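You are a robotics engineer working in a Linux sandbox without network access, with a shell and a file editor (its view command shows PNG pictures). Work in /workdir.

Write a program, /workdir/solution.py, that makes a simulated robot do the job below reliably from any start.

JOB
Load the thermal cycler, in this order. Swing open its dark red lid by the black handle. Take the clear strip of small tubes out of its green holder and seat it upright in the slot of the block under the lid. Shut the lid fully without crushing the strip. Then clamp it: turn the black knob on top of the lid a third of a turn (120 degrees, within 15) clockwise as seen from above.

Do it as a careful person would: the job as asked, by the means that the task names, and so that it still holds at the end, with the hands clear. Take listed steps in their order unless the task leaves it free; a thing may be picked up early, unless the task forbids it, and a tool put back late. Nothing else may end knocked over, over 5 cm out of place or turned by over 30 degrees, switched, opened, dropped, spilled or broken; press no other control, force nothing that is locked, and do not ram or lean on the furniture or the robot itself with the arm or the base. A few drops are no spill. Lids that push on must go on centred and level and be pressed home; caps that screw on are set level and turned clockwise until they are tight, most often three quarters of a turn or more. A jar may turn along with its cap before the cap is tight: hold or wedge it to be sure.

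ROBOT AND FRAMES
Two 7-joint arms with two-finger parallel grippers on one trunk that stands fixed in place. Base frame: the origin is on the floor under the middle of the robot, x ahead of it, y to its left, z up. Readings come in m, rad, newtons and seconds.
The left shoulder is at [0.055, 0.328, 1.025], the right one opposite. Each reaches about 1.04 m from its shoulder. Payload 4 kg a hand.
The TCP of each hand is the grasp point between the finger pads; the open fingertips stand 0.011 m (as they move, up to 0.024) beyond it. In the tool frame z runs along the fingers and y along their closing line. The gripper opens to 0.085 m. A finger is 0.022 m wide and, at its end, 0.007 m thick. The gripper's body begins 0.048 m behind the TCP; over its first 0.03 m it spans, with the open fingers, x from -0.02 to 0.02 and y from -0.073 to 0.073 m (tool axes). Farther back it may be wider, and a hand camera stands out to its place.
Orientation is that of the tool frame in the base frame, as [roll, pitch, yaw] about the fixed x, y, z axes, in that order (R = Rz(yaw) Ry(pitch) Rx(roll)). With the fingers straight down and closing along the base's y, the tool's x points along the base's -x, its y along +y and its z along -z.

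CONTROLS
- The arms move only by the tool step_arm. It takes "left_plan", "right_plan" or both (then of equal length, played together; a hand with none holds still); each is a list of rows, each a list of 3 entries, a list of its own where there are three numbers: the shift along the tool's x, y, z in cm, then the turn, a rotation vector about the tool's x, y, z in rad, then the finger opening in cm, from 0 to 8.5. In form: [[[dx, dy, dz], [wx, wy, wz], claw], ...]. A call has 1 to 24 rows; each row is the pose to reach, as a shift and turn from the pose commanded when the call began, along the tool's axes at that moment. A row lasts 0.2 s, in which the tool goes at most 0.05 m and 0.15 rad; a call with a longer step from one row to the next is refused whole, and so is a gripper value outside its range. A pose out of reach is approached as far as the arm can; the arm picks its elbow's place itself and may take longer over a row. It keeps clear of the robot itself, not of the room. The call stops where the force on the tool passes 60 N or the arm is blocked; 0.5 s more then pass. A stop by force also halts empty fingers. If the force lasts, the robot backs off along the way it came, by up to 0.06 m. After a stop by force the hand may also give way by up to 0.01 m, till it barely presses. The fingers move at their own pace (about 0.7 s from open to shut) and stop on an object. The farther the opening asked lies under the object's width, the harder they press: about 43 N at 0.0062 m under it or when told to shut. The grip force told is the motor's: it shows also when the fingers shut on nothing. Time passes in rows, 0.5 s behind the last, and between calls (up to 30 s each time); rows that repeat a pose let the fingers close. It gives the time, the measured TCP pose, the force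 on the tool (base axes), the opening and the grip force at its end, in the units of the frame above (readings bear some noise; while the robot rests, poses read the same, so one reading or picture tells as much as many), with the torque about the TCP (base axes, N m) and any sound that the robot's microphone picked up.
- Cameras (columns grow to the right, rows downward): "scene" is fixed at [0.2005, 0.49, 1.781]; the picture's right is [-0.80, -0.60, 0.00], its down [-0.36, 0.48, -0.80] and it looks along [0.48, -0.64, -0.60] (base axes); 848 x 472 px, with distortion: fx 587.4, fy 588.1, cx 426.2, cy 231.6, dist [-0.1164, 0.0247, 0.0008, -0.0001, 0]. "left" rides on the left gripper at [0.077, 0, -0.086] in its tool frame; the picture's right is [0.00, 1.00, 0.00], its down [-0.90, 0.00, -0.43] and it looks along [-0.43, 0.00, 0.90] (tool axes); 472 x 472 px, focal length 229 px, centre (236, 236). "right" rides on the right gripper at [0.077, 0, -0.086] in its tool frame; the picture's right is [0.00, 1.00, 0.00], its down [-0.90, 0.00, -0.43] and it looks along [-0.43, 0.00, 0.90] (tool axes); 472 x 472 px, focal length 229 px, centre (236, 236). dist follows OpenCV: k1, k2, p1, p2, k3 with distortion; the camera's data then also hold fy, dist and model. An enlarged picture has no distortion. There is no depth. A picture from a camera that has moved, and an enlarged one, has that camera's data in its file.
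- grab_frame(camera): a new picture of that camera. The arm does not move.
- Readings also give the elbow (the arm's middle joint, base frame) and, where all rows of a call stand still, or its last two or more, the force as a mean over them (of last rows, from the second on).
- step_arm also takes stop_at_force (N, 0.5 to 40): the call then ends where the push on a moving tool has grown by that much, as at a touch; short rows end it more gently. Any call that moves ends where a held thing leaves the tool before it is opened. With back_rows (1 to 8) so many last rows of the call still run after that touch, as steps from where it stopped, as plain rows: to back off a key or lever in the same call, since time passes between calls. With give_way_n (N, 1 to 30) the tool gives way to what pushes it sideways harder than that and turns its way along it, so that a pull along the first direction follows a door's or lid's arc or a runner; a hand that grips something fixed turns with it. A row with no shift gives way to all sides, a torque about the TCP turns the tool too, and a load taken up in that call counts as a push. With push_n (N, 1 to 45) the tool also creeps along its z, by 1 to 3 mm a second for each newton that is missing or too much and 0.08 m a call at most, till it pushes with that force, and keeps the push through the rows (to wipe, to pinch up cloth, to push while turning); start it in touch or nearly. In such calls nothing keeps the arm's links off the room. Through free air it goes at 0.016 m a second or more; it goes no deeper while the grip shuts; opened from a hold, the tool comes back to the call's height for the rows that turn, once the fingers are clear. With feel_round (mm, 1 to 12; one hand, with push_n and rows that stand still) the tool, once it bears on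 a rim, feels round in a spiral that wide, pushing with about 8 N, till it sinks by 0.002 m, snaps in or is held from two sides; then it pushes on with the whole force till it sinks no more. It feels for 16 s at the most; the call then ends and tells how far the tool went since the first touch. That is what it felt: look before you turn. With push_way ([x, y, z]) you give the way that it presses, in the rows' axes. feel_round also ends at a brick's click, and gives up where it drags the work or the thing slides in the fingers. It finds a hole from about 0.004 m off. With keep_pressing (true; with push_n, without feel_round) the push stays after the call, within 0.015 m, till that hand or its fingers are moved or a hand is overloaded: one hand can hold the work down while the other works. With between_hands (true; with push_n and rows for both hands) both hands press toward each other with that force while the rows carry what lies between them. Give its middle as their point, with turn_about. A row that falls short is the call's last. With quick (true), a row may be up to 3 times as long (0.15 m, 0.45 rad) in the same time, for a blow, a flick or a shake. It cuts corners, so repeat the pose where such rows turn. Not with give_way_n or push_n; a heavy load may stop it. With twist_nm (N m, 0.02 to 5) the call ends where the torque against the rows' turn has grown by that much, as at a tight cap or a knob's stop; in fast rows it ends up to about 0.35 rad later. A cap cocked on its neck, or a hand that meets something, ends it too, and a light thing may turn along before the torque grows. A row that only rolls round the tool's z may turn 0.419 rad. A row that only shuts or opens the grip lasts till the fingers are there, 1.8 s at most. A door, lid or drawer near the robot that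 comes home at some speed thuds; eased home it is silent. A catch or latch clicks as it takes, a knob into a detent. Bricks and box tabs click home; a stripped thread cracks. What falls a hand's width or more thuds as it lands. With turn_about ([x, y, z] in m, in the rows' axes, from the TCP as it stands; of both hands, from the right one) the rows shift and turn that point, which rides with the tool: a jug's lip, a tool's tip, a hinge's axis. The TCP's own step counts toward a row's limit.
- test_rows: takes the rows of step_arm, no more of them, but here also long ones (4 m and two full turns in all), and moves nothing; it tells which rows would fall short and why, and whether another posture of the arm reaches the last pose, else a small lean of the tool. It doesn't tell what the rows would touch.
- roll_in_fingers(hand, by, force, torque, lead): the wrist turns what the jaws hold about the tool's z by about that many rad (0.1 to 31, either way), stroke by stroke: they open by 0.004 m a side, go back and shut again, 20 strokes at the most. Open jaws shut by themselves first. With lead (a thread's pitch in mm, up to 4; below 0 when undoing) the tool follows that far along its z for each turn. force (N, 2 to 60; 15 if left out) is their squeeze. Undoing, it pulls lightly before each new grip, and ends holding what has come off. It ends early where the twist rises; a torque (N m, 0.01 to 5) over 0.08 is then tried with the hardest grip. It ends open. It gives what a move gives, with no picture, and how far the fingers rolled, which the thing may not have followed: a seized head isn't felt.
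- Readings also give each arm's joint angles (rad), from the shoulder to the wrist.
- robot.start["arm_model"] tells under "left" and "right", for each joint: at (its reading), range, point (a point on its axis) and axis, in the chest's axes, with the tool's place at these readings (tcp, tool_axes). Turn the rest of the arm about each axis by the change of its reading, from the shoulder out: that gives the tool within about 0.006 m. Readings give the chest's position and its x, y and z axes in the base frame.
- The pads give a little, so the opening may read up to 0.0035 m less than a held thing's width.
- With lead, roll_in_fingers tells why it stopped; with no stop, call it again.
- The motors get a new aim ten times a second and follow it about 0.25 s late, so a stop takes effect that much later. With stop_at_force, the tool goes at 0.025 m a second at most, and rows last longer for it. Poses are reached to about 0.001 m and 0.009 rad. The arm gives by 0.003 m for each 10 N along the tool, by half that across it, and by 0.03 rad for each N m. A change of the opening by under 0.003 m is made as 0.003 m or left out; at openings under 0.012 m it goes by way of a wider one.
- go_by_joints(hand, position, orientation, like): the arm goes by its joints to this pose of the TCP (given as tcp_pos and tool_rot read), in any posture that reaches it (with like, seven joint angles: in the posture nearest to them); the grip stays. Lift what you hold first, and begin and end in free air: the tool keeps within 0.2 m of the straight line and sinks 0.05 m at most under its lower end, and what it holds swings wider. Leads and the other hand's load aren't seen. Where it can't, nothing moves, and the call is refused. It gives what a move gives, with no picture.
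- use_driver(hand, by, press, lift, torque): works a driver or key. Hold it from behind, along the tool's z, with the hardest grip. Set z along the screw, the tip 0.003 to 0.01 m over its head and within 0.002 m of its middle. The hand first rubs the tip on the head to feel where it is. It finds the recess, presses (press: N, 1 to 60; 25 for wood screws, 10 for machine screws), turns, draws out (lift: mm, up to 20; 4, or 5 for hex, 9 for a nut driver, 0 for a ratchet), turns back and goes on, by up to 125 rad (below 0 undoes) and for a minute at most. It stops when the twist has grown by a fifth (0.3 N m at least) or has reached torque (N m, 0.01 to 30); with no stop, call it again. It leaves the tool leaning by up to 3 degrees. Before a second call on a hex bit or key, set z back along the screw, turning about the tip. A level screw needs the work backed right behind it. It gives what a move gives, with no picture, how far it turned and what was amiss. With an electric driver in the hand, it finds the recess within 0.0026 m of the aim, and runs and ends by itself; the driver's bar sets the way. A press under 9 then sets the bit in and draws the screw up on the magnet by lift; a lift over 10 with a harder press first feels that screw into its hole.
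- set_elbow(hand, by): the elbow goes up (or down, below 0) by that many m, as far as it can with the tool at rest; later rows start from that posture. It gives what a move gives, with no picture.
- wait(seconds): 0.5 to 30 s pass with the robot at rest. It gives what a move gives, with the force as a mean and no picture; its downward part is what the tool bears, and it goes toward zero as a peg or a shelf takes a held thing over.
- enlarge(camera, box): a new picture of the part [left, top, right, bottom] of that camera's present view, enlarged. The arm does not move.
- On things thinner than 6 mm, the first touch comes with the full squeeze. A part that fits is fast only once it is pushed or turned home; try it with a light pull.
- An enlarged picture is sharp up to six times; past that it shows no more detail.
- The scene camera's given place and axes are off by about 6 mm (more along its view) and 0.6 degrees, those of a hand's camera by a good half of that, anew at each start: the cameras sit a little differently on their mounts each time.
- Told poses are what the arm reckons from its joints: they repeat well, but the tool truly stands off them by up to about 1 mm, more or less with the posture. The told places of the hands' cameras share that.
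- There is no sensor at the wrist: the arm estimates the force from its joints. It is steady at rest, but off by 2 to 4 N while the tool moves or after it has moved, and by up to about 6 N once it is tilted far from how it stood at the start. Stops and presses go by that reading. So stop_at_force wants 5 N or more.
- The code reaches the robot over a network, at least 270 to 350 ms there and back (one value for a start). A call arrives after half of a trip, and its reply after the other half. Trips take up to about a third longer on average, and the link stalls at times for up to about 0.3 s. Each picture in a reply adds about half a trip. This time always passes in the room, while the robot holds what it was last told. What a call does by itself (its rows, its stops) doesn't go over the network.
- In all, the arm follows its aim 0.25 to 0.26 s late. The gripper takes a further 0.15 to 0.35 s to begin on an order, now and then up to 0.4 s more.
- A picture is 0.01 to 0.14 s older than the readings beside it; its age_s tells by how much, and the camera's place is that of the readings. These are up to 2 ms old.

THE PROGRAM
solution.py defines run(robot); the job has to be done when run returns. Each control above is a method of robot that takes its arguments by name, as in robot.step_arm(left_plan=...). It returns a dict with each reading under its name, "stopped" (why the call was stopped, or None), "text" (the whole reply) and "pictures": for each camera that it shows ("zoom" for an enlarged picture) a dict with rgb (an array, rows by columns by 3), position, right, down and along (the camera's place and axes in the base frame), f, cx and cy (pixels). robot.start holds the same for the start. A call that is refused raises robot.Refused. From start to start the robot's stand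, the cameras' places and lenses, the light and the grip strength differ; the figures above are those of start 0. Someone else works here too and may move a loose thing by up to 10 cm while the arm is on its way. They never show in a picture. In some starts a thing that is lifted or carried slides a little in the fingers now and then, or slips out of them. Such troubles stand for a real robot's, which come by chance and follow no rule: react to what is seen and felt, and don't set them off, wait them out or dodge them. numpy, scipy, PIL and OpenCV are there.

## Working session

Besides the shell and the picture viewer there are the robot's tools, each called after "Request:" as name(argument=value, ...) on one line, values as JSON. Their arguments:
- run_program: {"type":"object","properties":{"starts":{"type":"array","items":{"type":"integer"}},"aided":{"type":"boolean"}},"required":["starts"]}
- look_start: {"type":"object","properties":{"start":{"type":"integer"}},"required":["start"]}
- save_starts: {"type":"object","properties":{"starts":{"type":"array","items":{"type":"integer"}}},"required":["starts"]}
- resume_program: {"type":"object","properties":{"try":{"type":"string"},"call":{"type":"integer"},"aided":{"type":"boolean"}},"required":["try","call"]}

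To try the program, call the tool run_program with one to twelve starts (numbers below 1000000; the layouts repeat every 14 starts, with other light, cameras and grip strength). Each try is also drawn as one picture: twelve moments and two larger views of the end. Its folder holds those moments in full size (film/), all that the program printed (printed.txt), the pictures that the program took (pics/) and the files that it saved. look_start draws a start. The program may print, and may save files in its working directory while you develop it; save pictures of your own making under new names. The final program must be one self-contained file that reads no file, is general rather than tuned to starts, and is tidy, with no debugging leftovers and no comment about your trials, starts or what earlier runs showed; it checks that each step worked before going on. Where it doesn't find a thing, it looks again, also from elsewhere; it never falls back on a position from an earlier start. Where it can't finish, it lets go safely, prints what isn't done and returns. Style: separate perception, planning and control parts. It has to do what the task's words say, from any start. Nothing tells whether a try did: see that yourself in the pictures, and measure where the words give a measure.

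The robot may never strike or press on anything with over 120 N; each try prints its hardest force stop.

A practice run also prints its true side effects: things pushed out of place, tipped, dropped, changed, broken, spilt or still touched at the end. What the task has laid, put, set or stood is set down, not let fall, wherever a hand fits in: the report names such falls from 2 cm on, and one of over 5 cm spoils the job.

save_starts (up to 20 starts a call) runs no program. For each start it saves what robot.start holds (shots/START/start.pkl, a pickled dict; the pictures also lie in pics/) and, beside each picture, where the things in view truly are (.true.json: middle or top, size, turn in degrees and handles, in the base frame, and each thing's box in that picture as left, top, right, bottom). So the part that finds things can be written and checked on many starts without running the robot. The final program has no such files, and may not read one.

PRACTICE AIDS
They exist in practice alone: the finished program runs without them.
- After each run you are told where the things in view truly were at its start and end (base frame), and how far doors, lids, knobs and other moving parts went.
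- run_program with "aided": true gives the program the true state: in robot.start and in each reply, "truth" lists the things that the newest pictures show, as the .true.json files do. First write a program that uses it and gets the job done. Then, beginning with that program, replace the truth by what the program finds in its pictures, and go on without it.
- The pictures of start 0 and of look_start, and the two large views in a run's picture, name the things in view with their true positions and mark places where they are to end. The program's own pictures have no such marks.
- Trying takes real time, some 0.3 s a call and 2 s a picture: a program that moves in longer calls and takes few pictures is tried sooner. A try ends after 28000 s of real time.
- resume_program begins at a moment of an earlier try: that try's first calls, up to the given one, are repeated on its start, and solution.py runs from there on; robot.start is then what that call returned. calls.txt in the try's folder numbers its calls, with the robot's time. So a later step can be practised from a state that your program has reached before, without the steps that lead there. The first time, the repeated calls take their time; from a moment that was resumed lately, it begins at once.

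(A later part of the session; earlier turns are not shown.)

View /workdir/my/a.png

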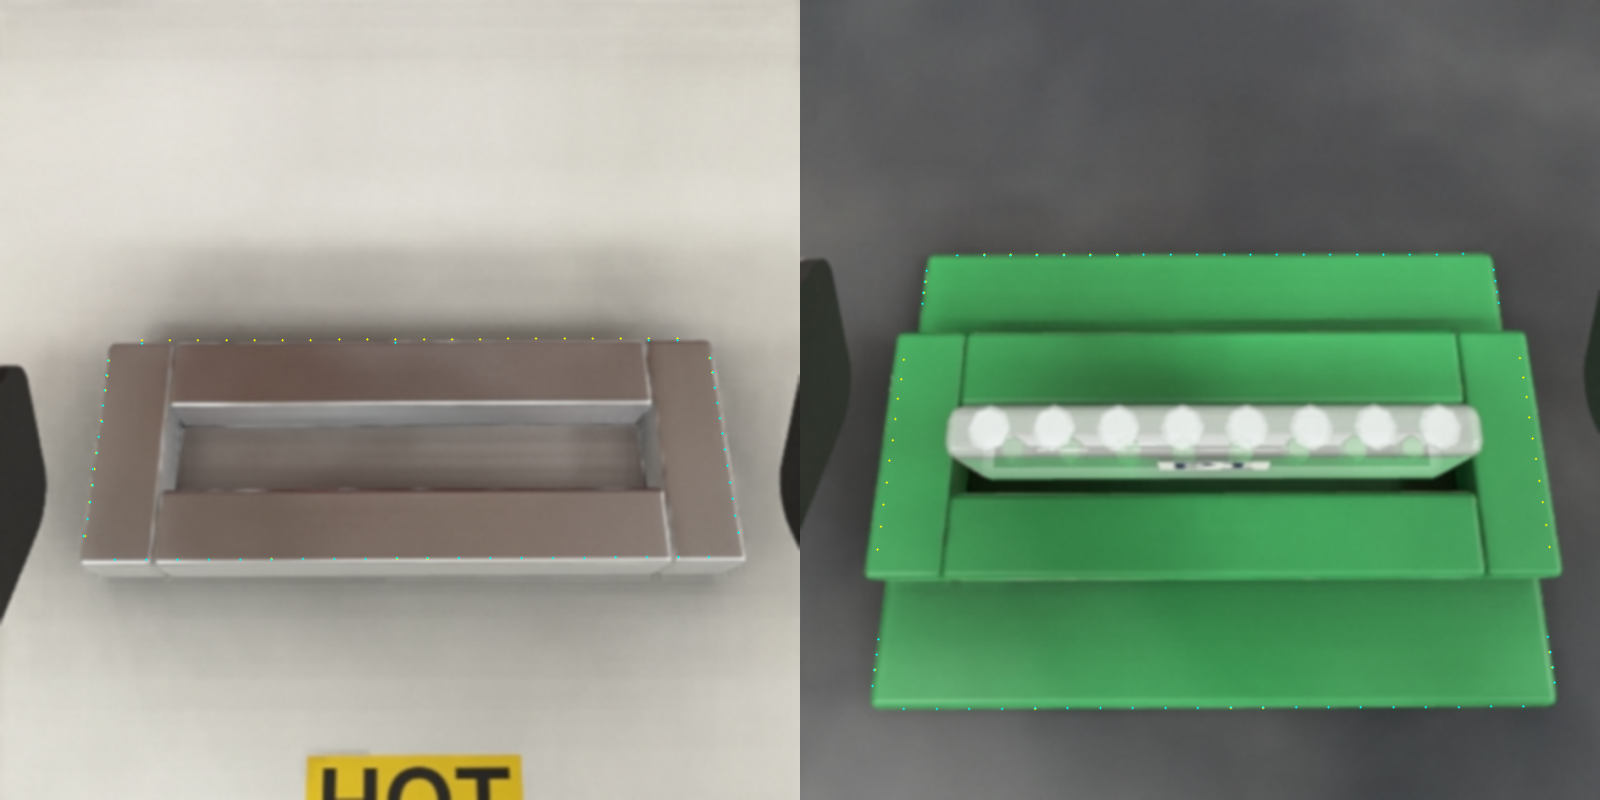

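```bash
cd /workdir; ls; ls dev dev/src; ls runs; cat dev/src/p0_head.py; cat dev/src/p1_perception.py
```

```text
dev
my
pics
runs
shots
solution.py
start0
dev:
base.py
e1.py
e2.py
e3.py
e4.py
kin.py
lib0.py
mont.py
mounts.pkl
quiet.py
shots.py
src
t.py
t_cyc.py
t_dims.py

dev/src:
p0_head.py
p1_perception.py
002_start1
003_start1
004_start1
005_start0
005_start10
005_start11
005_start12
005_start2
005_start3
005_start4
005_start5
005_start6
005_start7
005_start8
005_start9
006_start11
"""Load a thermal cycler: open its lid, seat the tube strip, shut the lid, turn the clamp knob.

The left hand does the work. Lengths are in m, angles in rad and forces in N. Each thing has
a frame of its own, with x away from its front, y to its left and z up.
"""
import cv2
import numpy as np
from scipy import ndimage
from scipy.optimize import least_squares, minimize
from scipy.spatial.transform import Rotation

X, Y, Z = np.eye(3)
DEG = np.pi / 180

# The cycler, from the foot of the knob on its shut lid.
KNOB_RADIUS, KNOB_HEIGHT = 0.0234, 0.0226
HANDLE = np.array([-0.1374, 0.0, -0.0215])
HANDLE_RADIUS, HANDLE_HALF_WIDTH = 0.0043, 0.045
HINGE = np.array([0.116, 0.0, -0.051])
BLOCK_TOP = np.array([-0.010, 0.0, -0.043])
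DECK_LEVEL, BENCH_LEVEL = -0.057, -0.187

# The block and the holder have the same rim round their slots; each is placed by the rim's top.
RIM_HALF = np.array([0.0175, 0.051])
SLOT_DEPTH = 0.011
PLATE_HALF, PLATE_LEVEL = np.array([0.035, 0.052]), -0.011
HOLDER_HEIGHT = 0.015

# The strip, from its middle.
STRIP_HALF = np.array([0.0035, 0.038, 0.015])
TUBE_PITCH, CAP_RADIUS = 0.009, 0.003
TUBES = TUBE_PITCH * (np.arange(8) - 3.5)


class Unfinished(Exception):
    """The job cannot go on."""


# ------------------------------------------------------------------------------ geometry

def turn(vector):
    return Rotation.from_rotvec(np.asarray(vector, float)).as_matrix()


def unit(vectors):
    return vectors / np.maximum(np.linalg.norm(vectors, axis=-1, keepdims=True), 1e-12)


def wrap(angle, period=2 * np.pi):
    return (angle + period / 2) % period - period / 2


class Pose:
    """A place p and axes R (as columns). pose(points) maps points out of its frame."""

    def __init__(self, p=(0, 0, 0), R=np.eye(3)):
        self.p, self.R = np.array(p, float), np.array(R, float)

    @staticmethod
    def level(p, yaw):
        return Pose(p, turn(yaw * Z))

    def __call__(self, points):
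        return np.asarray(points, float) @ self.R.T + self.p

    def __matmul__(self, other):
        return Pose(self(other.p), self.R @ other.R)

    def inverse(self):
        return Pose(-self.R.T @ self.p, self.R.T)

    def shifted(self, by):
        return Pose(self.p + by, self.R)

    def nudged(self, by):
        """Moved by six numbers in its own axes: a shift and a rotation vector."""
        return self @ Pose(by[:3], turn(by[3:]))

    def way_to(self, other):
        """The six numbers that nudge this pose onto the other."""
        step = self.inverse() @ other
        return np.r_[step.p, Rotation.from_matrix(step.R).as_rotvec()]

    @property
    def yaw(self):
        return np.arctan2(-self.R[0, 1], self.R[1, 1])


def lid_pose(cycler, angle):
    return cycler @ Pose(HINGE, turn(angle * Y)) @ Pose(-HINGE)


# ---------------------------------------------------------------------------- perception

class View:
    """A picture with its camera, whose x is the picture's right and z its line of sight."""

    def __init__(self, picture, mount_error=np.zeros(6)):
        axes = np.c_[picture["right"], picture["down"], picture["along"]]
        self.told = Pose(picture["position"], Rotation.from_matrix(axes).as_matrix())
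        self.camera = self.told.nudged(mount_error)
        self.focal = np.array([picture["f"], picture.get("fy") or picture["f"]], float)
        self.centre = np.array([picture["cx"], picture["cy"]], float) - 0.5
        rgb = np.ascontiguousarray(picture["rgb"])
        if picture.get("dist") is not None:
            matrix = np.r_[np.c_[np.diag(self.focal), self.centre], [Z]]
            rgb = cv2.undistort(rgb, matrix, np.array(picture["dist"], float))
        self.rgb = cv2.GaussianBlur(rgb.astype(np.float32), (0, 0), 0.7)
        self.red, self.green, self.blue = (self.rgb[..., k].copy() for k in range(3))
        self.grey = self.rgb.mean(axis=2)

    def project(self, points, camera=None):
        local = (camera or self.camera).inverse()(points)
        return local[..., :2] / np.maximum(local[..., 2:], 1e-6) * self.focal + self.centre

    def rays(self, pixels):
        flat = (np.asarray(pixels, float) - self.centre) / self.focal
        return unit(np.concatenate([flat, np.ones_like(flat[..., :1])], axis=-1) @ self.camera.R.T)

    def on_level(self, pixels, height):
        rays = self.rays(pixels)
        return self.camera.p + rays * (height - self.camera.p[2]) / np.minimum(rays[..., 2:], -1e-3)

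    def sample(self, channel, points):
        return sample(channel, self.project(points))

    def pixels_per_metre(self, point):
        return self.focal[0] / max(self.camera.inverse()(point)[2], 1e-3)


def sample(channel, pixels):
    """Values between the pixels; NaN outside the picture."""
    return ndimage.map_coordinates(channel, [pixels[..., 1], pixels[..., 0]], order=1, cval=np.nan)


def darkness(view):
    return -view.red


def dullness(view):
    return -view.grey


def greenness(view):
    return view.green - (view.red + view.blue) / 2


def blobs(mask, least_area):
    """The outer contours of a mask's parts, the largest first."""
    contours, _ = cv2.findContours(mask.astype(np.uint8), cv2.RETR_EXTERNAL, cv2.CHAIN_APPROX_NONE)
    large = [c[:, 0] for c in contours if cv2.contourArea(c) >= least_area]
    return sorted(large, key=cv2.contourArea, reverse=True)


def filled(contour, shape):
    return cv2.fillPoly(np.zeros(shape, np.uint8), [contour], 1) > 0


def level_box(view, contour, height):
    """A contour laid on a level: its box's pose (y along the long side), width and length."""
    points = view.on_level(contour, height)[:, :2]
    centre, (a, b), angle = cv2.minAreaRect((points * 1000).astype(np.float32))
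    yaw = wrap(angle * DEG + (np.pi / 2 if a > b else 0), np.pi)
    return Pose.level([centre[0] / 1000, centre[1] / 1000, height], yaw), min(a, b) / 1000, max(a, b) / 1000


# Outlines: given the eye's place in a thing's frame, rows of (point, tangent, outward way).

def straight_edge(start, end, outward, count=10):
    start, end = np.array(start, float), np.array(end, float)
    return np.array([[point, unit(end - start), outward] for point in np.linspace(start, end, count)])


def rod_edges(start, end, radius, eye, count):
    start, end = np.array(start, float), np.array(end, float)
    side = unit(np.cross(end - start, eye - start))
    return np.concatenate([straight_edge(start + s * radius * side, end + s * radius * side, s * side, count)
                           for s in (1, -1)])


def knob_outline(eye):
    rows = []
    for angle in np.arange(0, 360, 9) * DEG:
        outward = turn(angle * Z) @ X
        faces_eye = outward @ (eye - KNOB_RADIUS * outward) > 0
        rows.append([KNOB_RADIUS * outward + (0 if faces_eye else KNOB_HEIGHT) * Z, np.cross(Z, outward), outward])
    return np.array(rows)


def handle_outline(eye):
    bar = rod_edges(HANDLE - 0.03 * Y, HANDLE + 0.03 * Y, HANDLE_RADIUS, eye, 12)
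    legs = [rod_edges(HANDLE + [0.014, side, 0], HANDLE + [0.026, side, 0], HANDLE_RADIUS, eye, 5)
            for side in (HANDLE_HALF_WIDTH, -HANDLE_HALF_WIDTH)]
    return np.concatenate([bar] + legs)


def lid_outline(eye):
    return np.concatenate([knob_outline(eye), handle_outline(eye)])


def rectangle_edges(half, level):
    x, y = half
    return [straight_edge([s * x, -0.9 * y, level], [s * x, 0.9 * y, level], s * X, 20) for s in (1, -1)] + \
           [straight_edge([-0.8 * x, s * y, level], [0.8 * x, s * y, level], s * Y, 12) for s in (1, -1)]


def block_outline(eye):
    return np.concatenate(rectangle_edges(RIM_HALF, 0))


def holder_outline(eye):
    x, y = PLATE_HALF
    rows = []
    for s in (1, -1):
        level = -HOLDER_HEIGHT if s * eye[0] > x else PLATE_LEVEL
        rows.append(straight_edge([s * x, -0.9 * y, level], [s * x, 0.9 * y, level], s * X, 20))
        if s * eye[1] < y:
            rows.append(straight_edge([-0.014, s * RIM_HALF[1], 0], [0.014, s * RIM_HALF[1], 0], s * Y))
        level = -HOLDER_HEIGHT if s * eye[1] > y else PLATE_LEVEL
        for end in (1, -1):
            rows.append(straight_edge([end * 0.026, s * y, level], [end * 0.032, s * y, level], s * Y, 4))
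    return np.concatenate(rows)


def match_edges(view, channel, outline, pose, reach):
    """For each outline point, the steepest outward fall of the channel within reach of it."""
    points, tangents, outward = outline(pose.inverse()(view.camera.p)).transpose(1, 0, 2)
    pixels = view.project(pose(points))
    along = unit(view.project(pose(points + 1e-4 * tangents)) - pixels)
    normals = along[:, ::-1] * [1, -1]
    normals *= np.sign(np.sum(normals * (view.project(pose(points + 1e-4 * outward)) - pixels), axis=1))[:, None]
    span = max(3.0, reach * view.pixels_per_metre(pose.p))
    steps = np.arange(-span, span + 0.25, 0.5)
    line = pixels[:, None] + steps[None, :, None] * normals[:, None]
    profile = np.mean([sample(channel, line + k * along[:, None]) for k in (-1.5, 0, 1.5)], axis=0)
    fall = np.nan_to_num(profile[:, :-4] - profile[:, 4:])
    best = np.argmax(fall[:, 1:-1], axis=1) + 1
    before, peak, after = (fall[np.arange(len(best)), best + k] for k in (-1, 0, 1))
    offset = steps[best + 2] + 0.25 * (before - after) / np.minimum(before - 2 * peak + after, -1e-6)
    good = (peak > 8) & (peak >= before) & (peak >= after)
    return points[good], (pixels + offset[:, None] * normals)[good], normals[good], len(points)


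def fit_outline(views, channel, outline, place, sizes, reaches, mount_error=None):
    """Find the numbers for which the outline at place(numbers) lies on the edges in the views.

    sizes tells how large each number may well be. Given a mount_error, that is refined too.
    Returns the numbers, the mount error and the share of the outline that was found.
    """
    count = len(sizes)
    if mount_error is not None:
        sizes = np.r_[sizes, [0.004] * 3 + [0.006] * 3, [0.0003] * 3 * len(views)]
    numbers = np.zeros(len(sizes))
    channels = [channel(view) for view in views]

    def cameras(values):
        if mount_error is None:
            return [view.camera for view in views]
        slack = values[count + 6:].reshape(-1, 3)
        return [view.told.nudged(mount_error + values[count:count + 6]).shifted(s) for view, s in zip(views, slack)]

    def misses(values):
        pose = place(values[:count])
        return np.concatenate([np.sum((view.project(pose(points), camera) - pixels) * normals, axis=1)
                               for view, camera, (points, pixels, normals, _) in zip(views, cameras(values), matches)])

    def residuals(scaled):
        miss = misses(scaled * sizes) / softness
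        return np.r_[np.sign(miss) * np.sqrt(2 * np.log1p(miss ** 2)), scaled]

    for reach in reaches:
        matches = [match_edges(view, c, outline, place(numbers[:count]), reach) for view, c in zip(views, channels)]
        softness = max(0.7, 0.3 * reach * views[0].pixels_per_metre(place(numbers[:count]).p))
        numbers = least_squares(residuals, numbers / sizes, max_nfev=15).x * sizes
        for view, camera in zip(views, cameras(numbers)):
            view.camera = camera
    share = np.sum(np.abs(misses(numbers)) < 1.5) / sum(match[3] for match in matches)
    return numbers[:count], None if mount_error is None else mount_error + numbers[count:count + 6], share


def fit_level_pose(views, channel, outline, guess, reaches, mount_error=None):
    """The pose of a thing that stands level, the mount error and the share of its outline found."""
    def place(numbers):
        return Pose.level(guess.p + numbers[:3], guess.yaw + numbers[3])

    numbers, mount_error, share = fit_outline(views, channel, outline, place, np.array([0.02, 0.02, 0.02, 0.2]),
                                              reaches, mount_error)
    return place(numbers), mount_error, share


def find_knob(view):
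    """The rough foot of the knob: a round black spot in a wide dark red face. None if unseen."""
    red = (view.red > 1.35 * view.green) & (view.red > view.green + 20) & (view.blue > 0.85 * view.green)
    best = None
    for face in blobs(ndimage.binary_opening(red), 800):
        inside = filled(face, red.shape)
        dark = inside & ~red & (view.red < 0.6 * np.median(view.red[inside & red]))
        for spot in blobs(ndimage.binary_closing(dark, iterations=3), 60):
            hull = cv2.convexHull(spot)
            area, (centre, radius) = cv2.contourArea(hull), cv2.minEnclosingCircle(hull)
            is_round = area > 0.65 * np.pi * radius ** 2
            if is_round and 8 < inside.sum() / area < 55 and (best is None or radius > best[1]):
                best = centre, radius
    if best is None:
        return None
    depth = 1.05 * KNOB_RADIUS * view.focal[0] / (best[1] + 0.5)
    ray = view.rays(best[0])
    guess = Pose(view.camera.p + ray * depth / (ray @ view.camera.R[:, 2]) - KNOB_HEIGHT / 2 * Z)
    knob, _, share = fit_level_pose([view], darkness, knob_outline, guess, (0.008, 0.004))
    return knob.p if share > 0.7 else None


def handle_contrast(view, foot, yaw):
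    """How much darker the handle's place is than its surroundings, were the cycler at this yaw."""
    points, _, outward = handle_outline(Pose.level(foot, yaw).inverse()(view.camera.p)).transpose(1, 0, 2)
    best = 0
    for rise in (-0.006, -0.003, 0, 0.003, 0.006):
        pose = Pose.level(foot + rise * Z, yaw)
        inner, outer = (view.sample(view.red, pose(points + k * HANDLE_RADIUS * outward)) for k in (-1, 1))
        best = max(best, np.nansum(np.clip(outer - inner, -60, 60)))
    return best


def locate_cycler(views):
    """The shut cycler's pose and the hand camera's mount error from several views, or None."""
    seen = [(view, foot) for view in views for foot in [find_knob(view)] if foot is not None]
    if len(seen) < 3:
        return None
    yaw = max(np.arange(-60, 60.1, 1.5) * DEG, key=lambda yaw: sum(handle_contrast(v, foot, yaw) for v, foot in seen))
    guess = Pose.level(np.mean([foot for _, foot in seen], axis=0), yaw)
    views = [view for view, _ in seen]
    pose, mount_error, _ = fit_level_pose(views, darkness, knob_outline, guess, (0.015, 0.006), np.zeros(6))
    pose, mount_error, share = fit_level_pose(views, darkness, lid_outline, pose, (0.006, 0.003, 0.0015, 0.001), mount_error)
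    return (pose, mount_error, share) if share > 0.7 else None
```

```bash
cd /workdir/dev; cat lib0.py; cat e3.py; cat base.py; cat t_cyc.py; cat quiet.py; cat mont.py shots.py; cat kin.py
```

```text
import numpy as np, cv2, pickle, json
from scipy.spatial.transform import Rotation as Rot

def rpy(r): return Rot.from_euler('xyz', r).as_matrix()
def rv(v): return Rot.from_rotvec(np.asarray(v,float)).as_matrix()
def tool(pitch, yaw=0., roll=0.):
    """pitch below horizontal (deg); roll 0: camera above (tool x up), closing line level"""
    p,y,r=np.radians([pitch,yaw,roll])
    z=np.array([np.cos(p),0,-np.sin(p)]); x=np.array([np.sin(p),0,np.cos(p)]); yy=np.cross(z,x)
    return rv([0,0,y])@np.c_[x,yy,z]@rv([0,0,r])
class Arm:
    def __init__(s, robot, side):
        s.r=robot; s.side=side; s.last=robot.start; s.claw=s.last[side+'_gripper_width']*100; s.claw=min(s.claw,8.5)
    @property
    def p(s): return np.array(s.last[s.side+'_tcp_pos'])
    @property
    def R(s): return rpy(s.last[s.side+'_tool_rot'])
    def show(s,tag=''):
        l=s.last; k=s.side
        print(tag,'t',l['time_s'],'p',l[k+'_tcp_pos'],'z',s.R[:,2].round(3),'F',l[k+'_wrist_force'],'T',l[k+'_torque'],'w',l[k+'_gripper_width'],l[k+'_gripper_force'],'q',l[k+'_joint angles'],'stop',l['stopped'])
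    def rows(s, poses, claw=None, **kw):
        if claw is not None: s.claw=claw
        for i in range(0,len(poses),24):
            p0,R0=s.p,s.R
            rows=[[list(map(float,100*R0.T@(p-p0))), list(map(float,Rot.from_matrix(R0.T@R).as_rotvec())), float(s.claw)] for p,R in poses[i:i+24]]
            s.last=s.r.step_arm(**{s.side+'_plan':rows},**kw)
            if s.last['stopped']: break
        return s.last
    def line(s,p,R=None,step=0.04,turn=0.12,start=None):
        p0,R0=start or (s.p,s.R)
        R=R0 if R is None else R
        p=np.array(p,float)
        w=Rot.from_matrix(R0.T@R).as_rotvec()
        n=max(1,int(np.ceil(max(np.linalg.norm(p-p0)/step,np.linalg.norm(w)/turn))))
        return [(p0+(p-p0)*k/n,R0@rv(w*k/n)) for k in range(1,n+1)]
    def move(s,p,R=None,step=0.04,turn=0.12,claw=None,**kw):
        return s.rows(s.line(p,R,step,turn),claw,**kw)
    def grip(s,claw):
        s.claw=claw
        s.last=s.r.step_arm(**{s.side+'_plan':[[[0,0,0],[0,0,0],claw]]})
        return s.last
    def joints(s,p,R,like=None):
        kw={} if like is None else {'like':[float(v) for v in like]}
        s.last=s.r.go_by_joints(hand=s.side,position=[float(v) for v in p],orientation=[float(v) for v in Rot.from_matrix(R).as_euler('xyz')],**kw)
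        return s.last
def proj(c,P):
    d=np.atleast_2d(P)-c['position']
    x=d@c['right']/(d@c['along']); y=d@c['down']/(d@c['along'])
    if 'dist' in c and c['dist'] is not None:
        k1,k2,p1,p2,k3=c['dist']; r2=x*x+y*y; k=1+k1*r2+k2*r2**2+k3*r2**3
        x,y=x*k+2*p1*x*y+p2*(r2+2*x*x), y*k+p1*(r2+2*y*y)+2*p2*x*y
    return np.c_[c['f']*x+c['cx'],c.get('fy',c['f'])*y+c['cy']]
def thing(rep,name):
    tr=rep['truth']
    if isinstance(tr,dict): tr=tr.get('things',tr)
    for t in tr:
        if t['name']==name: return t
def zoom(robot,cam,pic,P,half):
    u,v=proj(pic,np.array(P))[0]
    H,W=pic['rgb'].shape[:2]
    u=np.clip(u,half,W-half); v=np.clip(v,half,H-half)
    return robot.enlarge(camera=cam,box=[int(u-half),int(v-half),int(u+half),int(v+half)])['pictures']['zoom']
def run(robot):
    A=Arm(robot,'left'); B=Arm(robot,'right')
    shots=[]
    def keep(tag,rep,cam):
        shots.append(dict(tag=tag,pic=rep['pictures'][cam],truth=rep.get('truth'),p=np.array(rep['left_tcp_pos']) if 'left_tcp_pos' in rep else A.p,R=A.R,w=A.last['left_gripper_width']))
        pickle.dump(shots,open('shots.pkl','wb'))
        return rep
    def grab(tag):
        return keep(tag,robot.grab_frame(camera='left'),'left')
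    def zm(tag,P,half):
        c=dict(position=A.p+A.R@[0.077,0,-0.086],right=A.R@[0,1,0],down=A.R@[-0.903,0,-0.43],along=A.R@[-0.43,0,0.903],f=229,cx=236,cy=236)
        u,v=np.clip(proj(c,np.array(P))[0],half,472-half)
        return keep(tag,robot.enlarge(camera='left',box=[int(u-half),int(v-half),int(u+half),int(v+half)]),'zoom')
    def note(tag):
        A.show(tag); 
        ex=[l for l in A.last['text'].split('\n') if not l.startswith(('left','right','time','chest'))]
        if ex: print('     ',ex)
    def sp(tag,rep):
        for n in ('reaction tube strip','strip holder'):
            t=thing(rep,n)
            print('   ',tag,n,t and (t['centre'],t['yaw'],t['tilt'],t['foot_top_z']), t and 'rel',t and (np.array(t['centre'])-A.p).round(4))
    lid=thing(robot.start,'cycler lid'); h=np.array(lid['handles'][0]); piv=np.array(lid['pivot'])
    kn=np.array(thing(robot.start,'cycler clamp knob')['pivot'])
    st=np.array(thing(robot.start,'reaction tube strip')['centre'])
    B.move([0.30,-0.55,1.18])
    A.joints([0.55,0.15,1.30],tool(35,0,0),like=[-1.87,-0.31,-2.18,1.4,0.06,0.83,-0.45]); note('look')
    grab('survey')
    aim=kn+[-0.04,0,0]
    for i,(pt,yw,rl,d) in enumerate([(35,15,0,0.26),(35,-35,0,0.26),(45,-10,-75,0.28),(40,0,90,0.28)]):
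        R=tool(pt,yw,rl); cam=aim-d*(R@[-0.43,0,0.903]); p=cam-R@[0.077,0,-0.086]
        A.move(p,R); note(f'view{i} {p.round(3)}')
        grab(f'view{i}'); zm(f'view{i}z',aim,118)
    def hp(th): return piv+rv([0,np.radians(th),0])@(h-piv)
    def hpose(th):
        Rk=tool(15-th*0.2,0,90); return hp(th)-0.006*Rk[:,2],Rk
    p,R=hpose(0)
    A.move(p-0.05*R[:,2],R,claw=3.0); note('pre')
    A.move(p,R,step=0.01,stop_at_force=10); note('at')
    A.grip(0.4); note('grip')
    A.rows([hpose(t) for t in np.linspace(0,76,25)[1:]]); note('opened')
    A.grip(2.5); note('rel')
    A.move(A.p-0.10*A.R[:,2],step=0.02); note('back')
    r=grab('openlid'); print('lid',thing(r,'cycler lid')['now'])
    slot=piv+[-0.126,0,0.008]
    G=tool(35,0,0)
    A.move(slot+[-0.08,0,0.12],G,claw=8.5); note('blocklook'); grab('block0'); zm('block0z',slot,70)
    A.move(slot+[-0.02,0,0.06],G); note('blocklook'); grab('block1'); zm('block1z',slot,90)
    A.move(slot+[-0.25,0,0.12],G)
    A.move(st+[-0.03,0,0.17],G); note('over'); r=grab('holder0'); sp('over',r); zm('holder0z',st,70)
    for k in range(3):
        t=thing(r,'reaction tube strip'); st=np.array(t['centre']); yw=(t['yaw']+90+90)%180-90
        G=tool(35,yw,0); g=st+[0,0,0.0163]+rv([0,0,np.radians(yw)])@[-0.002,0,0]
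        A.move(g+[0,0,0.04],G); note('near'); r=grab('holder1'); sp('near',r); zm('holder1z',st,90)
        if np.linalg.norm(np.array(thing(r,'reaction tube strip')['centre'])-st)<0.002: break
    A.move(g,G,step=0.01,stop_at_force=6); note('down'); r=zm('around',A.p,110); sp('down',r)
    A.grip(7.3); note('grip'); r=zm('gripped',A.p,110); sp('grip',r)
    A.move(A.p+[0,0,0.04],step=0.01); note('lift'); r=zm('lifted',A.p,110); sp('lift',r)
    G=tool(35,0,0)
    A.move([A.p[0],A.p[1],1.13],G,step=0.03); note('up'); r=zm('up',A.p,110); sp('up',r)
    A.move([h[0]-0.05,slot[1],1.13],G,step=0.03); note('front'); r=zm('front',A.p,110); sp('front',r)
    A.move(slot+[-0.002,0,0.055],G,step=0.03); note('above'); r=zm('above',A.p,110); sp('above',r)
    t=thing(r,'reaction tube strip')
    if t and np.linalg.norm(np.array(t['centre'])-A.p)<0.03:
        off=np.array(t['centre'])-A.p
        A.move(slot+[0,0,0.021]-off,G,step=0.01); note('hover'); r=zm('hover',A.p,110); sp('hover',r)
        off=np.array(thing(r,'reaction tube strip')['centre'])-A.p
        A.move(slot+[0,0,0.002]-off,G,step=0.002,stop_at_force=5); note('in'); r=zm('in',A.p,110); sp('in',r)
        A.grip(8.5); note('rel'); r=zm('released',A.p,110); sp('rel',r)
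        A.move(A.p+[-0.01,0,0.04],step=0.01); r=zm('seated',slot,90); sp('seated',r)
        A.move(slot+[-0.10,0,0.05],tool(25,0,0)); r=zm('seated2',slot,70); sp('seated',r)
    else:
        robot.grab_frame(camera='scene')
        A.move(st+[-0.03,0,0.25],tool(50,0,0),claw=8.5); r=grab('lost'); sp('lost',r)
        return
    p,R=hpose(76)
    A.move(p-0.12*R[:,2],R,claw=2.5); note('pre'); r=grab('prehandle'); zm('prehandlez',hp(76),100)
    p,R=hpose(thing(r,'cycler lid')['now'])
    A.move(p,R,step=0.01,stop_at_force=10); note('at')
    A.grip(0.4); note('grip')
    A.rows([hpose(t) for t in np.linspace(76,4,25)[1:]]); note('nearly')
    A.rows([hpose(t) for t in np.linspace(4,-1.5,12)[1:]],stop_at_force=15); note('shut')
    A.grip(3.0); note('rel')
    A.move(A.p-0.05*A.R[:,2],step=0.02); r=grab('shut'); print('lid',thing(r,'cycler lid')['now'])
    A.move(A.p+[0,0,0.10],claw=7.0)
    def kpose(yw,up=0):
        R=tool(28,yw,0); return kn+[0,0,0.0235+up]-rv([0,0,np.radians(yw)])@[0.006,0,0],R
    for s in range(2):
        A.move(*kpose(15,0.04),claw=6.5); note('kover'); r=zm('knob',kn,90); print('knob',thing(r,'cycler clamp knob')['now'])
        A.move(*kpose(15),step=0.01,stop_at_force=8); note('kdown')
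        A.grip(3.8); note('kgrip')
        A.rows([kpose(y) for y in np.linspace(15,-15,8)[1:]]); note('kturn')
        A.rows([kpose(y) for y in np.linspace(-15,-45,8)[1:]]); note('kturn')
        r=zm('knobheld',kn,90); print('knob',thing(r,'cycler clamp knob')['now'])
        A.grip(6.5); note('krel')
        A.move(*kpose(-45,0.04)); 
    A.move(*kpose(-10,0.06)); r=zm('knob',kn,90); print('knob',thing(r,'cycler clamp knob')['now'])
    A.move(h+[-0.1,0,0.15],tool(30,0,0)); grab('end')
import pickle,glob,sys,time,os
from mont import mont
SRC=''.join(open(f).read() for f in sorted(glob.glob('/workdir/dev/src/p*.py')))
exec(SRC)
np.set_printoptions(precision=2,suppress=True,linewidth=170)
def th(tr,n):
    for t in tr or []:
        if t['name']==n: return t
RUNS=['../runs/004_start1']+sorted(glob.glob('../runs/005*'))
def load(r): return {s['tag']:s for s in pickle.load(open(r+'/shots.pkl','rb'))}
def draw(v,channel,outline,pose,reach=0.001,s=2):
    im=cv2.resize(v.rgb[:,:,::-1].astype(np.uint8),None,fx=s,fy=s)
    P=outline(pose.inverse()(v.camera.p))[:,0]
    for u in v.project(pose(P)): cv2.circle(im,tuple(int(a) for a in (u+0.5)*s),1,(0,255,255),-1)
    _,px,_,_=match_edges(v,channel(v),outline,pose,reach)
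    for u in px: cv2.circle(im,tuple(int(a) for a in (u+0.5)*s),1,(255,255,0),-1)
    return im
from base import *
M={}
for r in RUNS:
    S=load(r)
    kn=np.array(th(S['view0']['truth'],'cycler clamp knob')['pivot'])-0.003*Z
    k=find_knob(View(S['survey']['pic']))
    t=time.time()
    res=locate_cycler([View(S[f'view{i}z']['pic']) for i in range(4)])
    if res is None: print(r,None); continue
    pose,m,sh=res; M[r]=m
    out=[r[-7:],(k-kn)*1000,(pose.p-kn)*1000,round(pose.yaw/DEG,2),m[:3]*1000,round(sh,2),round(time.time()-t,1)]
    st=kn+[-0.29,-0.24,-0.172]
    out.append('B')
    for tag in ('block0z','block1z'):
        b,_,s1=fit_level_pose([View(S[tag]['pic'],m)],dullness,block_outline,pose@Pose(BLOCK_TOP),(0.003,0.0015,0.0008)); out.append((b.p-kn-BLOCK_TOP)*1000)
    out.append('H')
    for tag in ('holder0z','holder1z'):
        h,_,s2=fit_level_pose([View(S[tag]['pic'],m)],greenness,holder_outline,Pose(st),(0.005,0.002,0.0008)); out.append((h.p-st)*1000)
    print(*out)
pickle.dump(M,open('mounts.pkl','wb'))
ims=[draw(View(S['block1z']['pic'],m),dullness,block_outline,b),draw(View(S['holder1z']['pic'],m),greenness,holder_outline,h)]
mont(ims,'../my/a.png',2,800)
import builtins
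def print(*a, **k):
    with open('log.txt','a') as f: builtins.print(*a, file=f)
import sys,cv2,numpy as np,os
def mont(files,out,cols=3,h=560):
    ims=[]
    for f in files:
        im=cv2.imread(f) if isinstance(f,str) else f
        s=h/im.shape[0]; im=cv2.resize(im,None,fx=s,fy=s,interpolation=cv2.INTER_AREA if s<1 else cv2.INTER_CUBIC)
        if isinstance(f,str): cv2.putText(im,os.path.basename(f)[:-4],(5,18),0,0.55,(0,255,255),1)
        ims.append(im[:h])
    rows=[np.hstack(ims[i:i+cols]) for i in range(0,len(ims),cols)]
    W=max(r.shape[1] for r in rows)
    cv2.imwrite(out,np.vstack([np.pad(r,((0,0),(0,W-r.shape[1]),(0,0))) for r in rows]))
if __name__=='__main__':
    mont(sys.argv[4:],sys.argv[1],int(sys.argv[2]),int(sys.argv[3]))
import sys,pickle,cv2
from mont import mont
def show(run,out,cols,h,tags=None):
    S=pickle.load(open(f'{run}/shots.pkl','rb')); ims=[]
    for s in S:
        if tags and s['tag'] not in tags: continue
        im=s['pic']['rgb'][:,:,::-1].copy(); cv2.putText(im,s['tag'],(5,18),0,0.6,(0,255,255),1); ims.append(im)
    return ims
if __name__=='__main__':
    ims=[]
    for r in sys.argv[5:]: ims+=show(r,None,0,0,None if sys.argv[4]=='all' else sys.argv[4].split(','))
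    mont(ims,sys.argv[1],int(sys.argv[2]),int(sys.argv[3]))
import numpy as np, pickle
from lib0 import *
from scipy.optimize import least_squares
S=pickle.load(open('/workdir/shots/0/start.pkl','rb'))
def fk(q,side='left',pts=False):
    m=S['arm_model'][side]; R=np.eye(3); t=np.zeros(3); P=[]
    for a,p,q0,qi in zip(m['axis'],m['point'],m['at'],q):
        a=np.array(a)/np.linalg.norm(a); p=np.array(p)
        P.append(R@p+t+S['chest position'])
        Ri=rv(a*(qi-q0)); t=t+R@(p-Ri@p); R=R@Ri
    T=R@np.array(m['tcp'])+t+S['chest position']; RR=R@np.array(m['tool_axes']).T
    return (T,RR,np.array(P)) if pts else (T,RR)
def ik(p,R,q0,side='left',w=0.003):
    lo,hi=np.array(S['arm_model'][side]['range']).T
    q0=np.clip(q0,lo+1e-3,hi-1e-3)
    def f(q):
        T,RR=fk(q,side); return np.r_[T-p,0.3*Rot.from_matrix(RR@R.T).as_rotvec(),w*(q-q0)]
    r=least_squares(f,q0,bounds=(lo,hi)); return r.x,np.linalg.norm(r.fun[:6])
if __name__=='__main__':
    q=np.array(S['arm_model']['left']['at'])
    T,R,P=fk(q,pts=True); print(T,R,P)
    print(np.linalg.norm(P[3]-P[1]),np.linalg.norm(P[5]-P[3]),np.linalg.norm(T-P[5]))
    print(tool(90,0,180).round(2))
    for name,p,R in [('look',[0.6,0.09,1.2],tool(45,0,180)),('look up',[0.6,0.09,1.2],tool(45,0,0)),('hand+',[0.762,0.09,1.075],tool(10,0,90)),('hand-',[0.762,0.09,1.075],tool(10,0,-90)),('slot',[0.9,0.09,1.06],tool(40,0,180)),('slot up',[0.9,0.09,1.06],tool(40,0,0)),('strip',[0.56,-0.15,0.935],tool(40,0,180)),('strip up',[0.56,-0.15,0.935],tool(40,0,0))]:
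        qq,e=ik(np.array(p),R,q); print(name,qq.round(2),round(e,4),fk(qq,pts=True)[2][3].round(2))
```

```bash
cd /workdir/dev; python shots.py ../my/a.png 4 400 survey,holder0,holder0z,holder1z,around,gripped,lifted,front,above,hover,in,seated2 ../runs/005_start3; python t_cyc.py
```

```text
_start1 [ 1.21 -3.34 -6.43] [-0.98 -0.15 -0.26] -0.02 [-1.74 -4.94  1.  ] 0.91 0.5 B [-0.59  0.21  1.46] [0.18 0.35 0.36] H [-0.1   0.39 -2.97] [-0.03  0.47 -2.17]
_start0 [15.21  3.94 -9.37] [ 0.64  1.01 -0.05] 0.09 [ 1.89 -0.01 -7.56] 0.93 0.6 B [1.19 0.98 0.85] [1.88 1.26 0.14] H [ 1.75  0.96 -3.11] [ 1.84  1.27 -2.27]
start10 [-16.21   2.6   16.16] [0.24 0.56 1.66] 0.01 [-0.35 -1.21  4.56] 0.94 0.5 B [0.46 0.62 2.88] [1.14 0.71 2.24] H [ 0.87 -0.2  -2.36] [ 1.01  0.3  -1.39]
start11 [7.3  0.86 2.2 ] [-0.88  0.48 -1.61] 0.09 [ 0.64 -0.86  7.34] 0.9 0.5 B [-0.27  0.43 -0.4 ] [ 0.3   0.8  -0.91] H [-0.13  0.71 -3.89] [ 0.13  0.73 -3.1 ]
start12 [ 6.24 -4.35  1.77] [-0.01 -0.11  1.16] -0.05 [-2.27  4.48  1.82] 0.92 0.6 B [0.48 0.16 2.3 ] [1.31 0.4  1.62] H [ 0.85  0.1  -2.76] [ 0.69  0.03 -1.75]
_start2 [  6.51  -1.41 -10.53] [ 0.12 -0.9   1.59] -0.01 [-2.34 -3.81 -7.71] 0.91 0.5 B [ 0.76 -0.84  2.53] [ 1.61 -0.51  2.1 ] H [ 0.88 -1.36 -2.25] [ 1.01 -0.89 -1.28]
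_start3 [ 7.64  2.66 -3.55] [-0.21  0.61  1.  ] 0.06 [ 1.02  2.   -0.51] 0.93 0.5 B [0.19 0.45 2.11] [0.8  0.69 1.22] H [ 0.41  0.28 -3.11] [ 0.28  0.84 -2.1 ]
_start4 [ 7.57  2.23 -4.63] [-1.28  1.52  0.37] 0.18 [ 3.03 -2.61 -5.09] 0.9 0.5 B [-0.86  1.49  1.5 ] [-0.25  1.53  1.21] H [-0.29  1.05 -2.35] [-0.3   1.08 -1.44]
_start5 [ 6.3  -5.59 -0.72] [-0.76 -1.72  0.06] -0.2 [-0.3   1.19  1.16] 0.93 0.5 B [-0.31 -1.48  0.16] [ 0.67 -1.15 -0.11] H [-0.44 -0.39 -4.87] [ 0.03 -0.44 -3.85]
_start6 [ 2.27 -3.98  1.94] [ 0.13 -0.52  0.12] 0.11 [-3.   -0.48  5.13] 0.92 0.5 B [ 0.46 -0.37  1.3 ] [ 1.2  -0.56  0.61] H [ 0.69 -0.69 -3.33] [ 0.91 -0.38 -2.35]
_start7 [-9.48 -0.2  11.77] [0.68 0.05 3.48] -0.09 [-3.57 -1.02  3.96] 0.93 0.5 B [1.02 0.48 3.62] [1.72 0.81 3.47] H [ 1.16 -0.53 -2.26] [ 1.02  0.1  -1.51]
_start8 [ 9.81 -0.34 -8.98] [ 0.02 -0.08  0.82] 0.04 [ 0.7  -0.41  3.72] 0.9 0.5 B [ 0.61 -0.16  2.35] [1.11 0.03 1.48] H [ 0.97 -0.62 -1.87] [ 0.73 -0.18 -1.47]
_start9 [-0.03 -1.98 -1.48] [ 0.28 -0.36  0.48] 0.13 [-3.34 -5.11  6.55] 0.93 0.5 B [ 0.81 -0.59  1.06] [ 1.4  -0.37  0.61] H [ 1.37 -0.75 -2.37] [ 0.85 -0.25 -2.13]
```

View /workdir/start0/pics/000_scene.png

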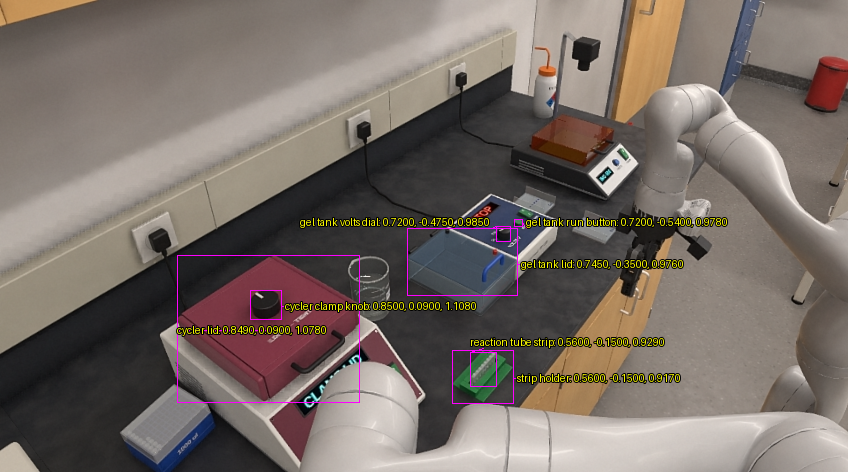

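View /workdir/my/a.png

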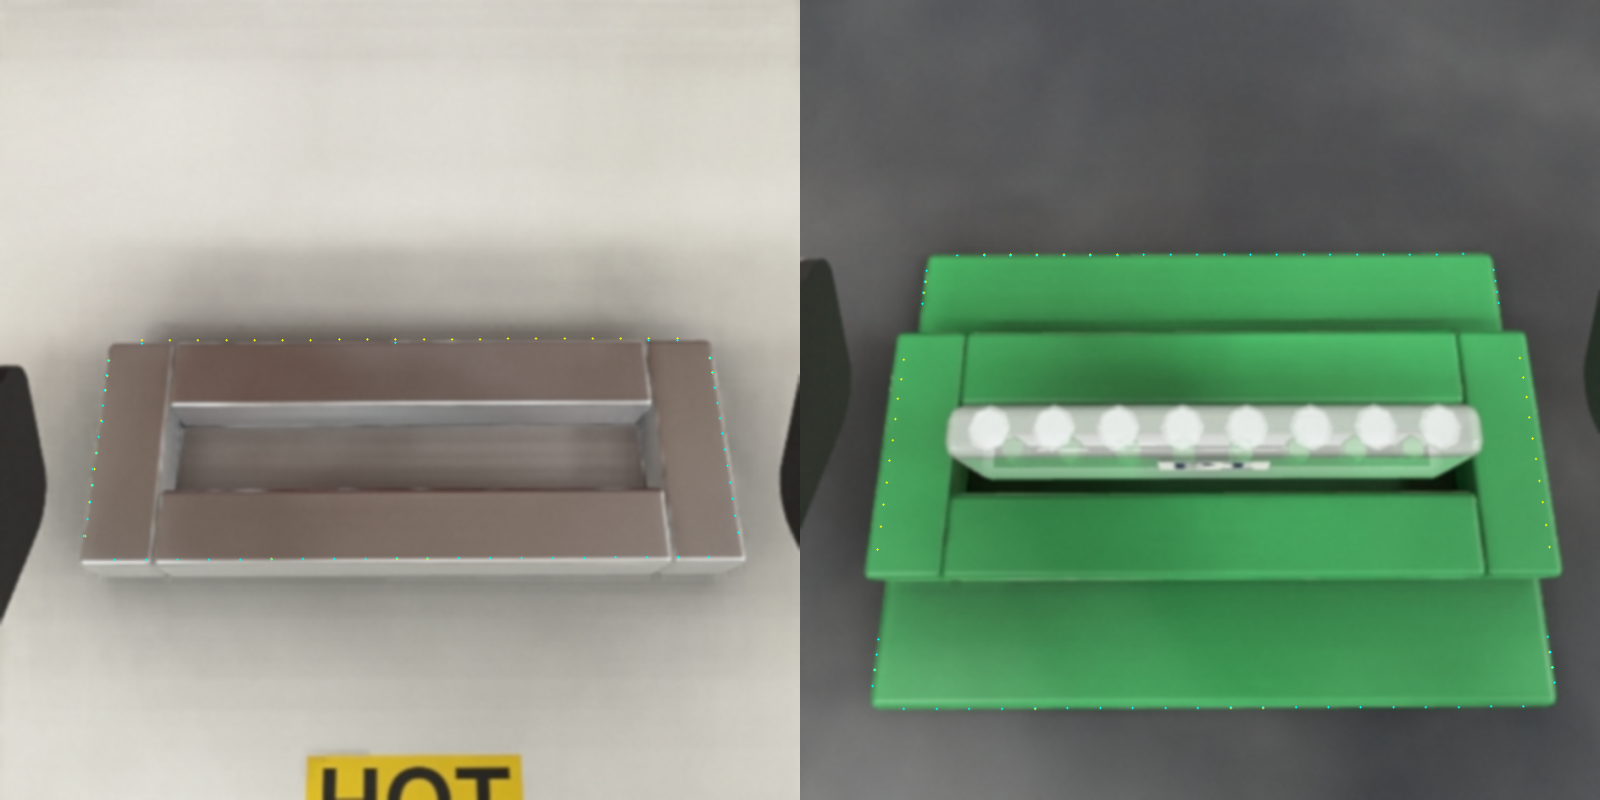

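```bash
cd /workdir/dev; python shots.py ../my/b.png 4 400 survey,holder0,holder0z,holder1z,around,gripped,lifted,front,above,hover,in,seated2 ../runs/005_start3
```

```text
(no output)
```

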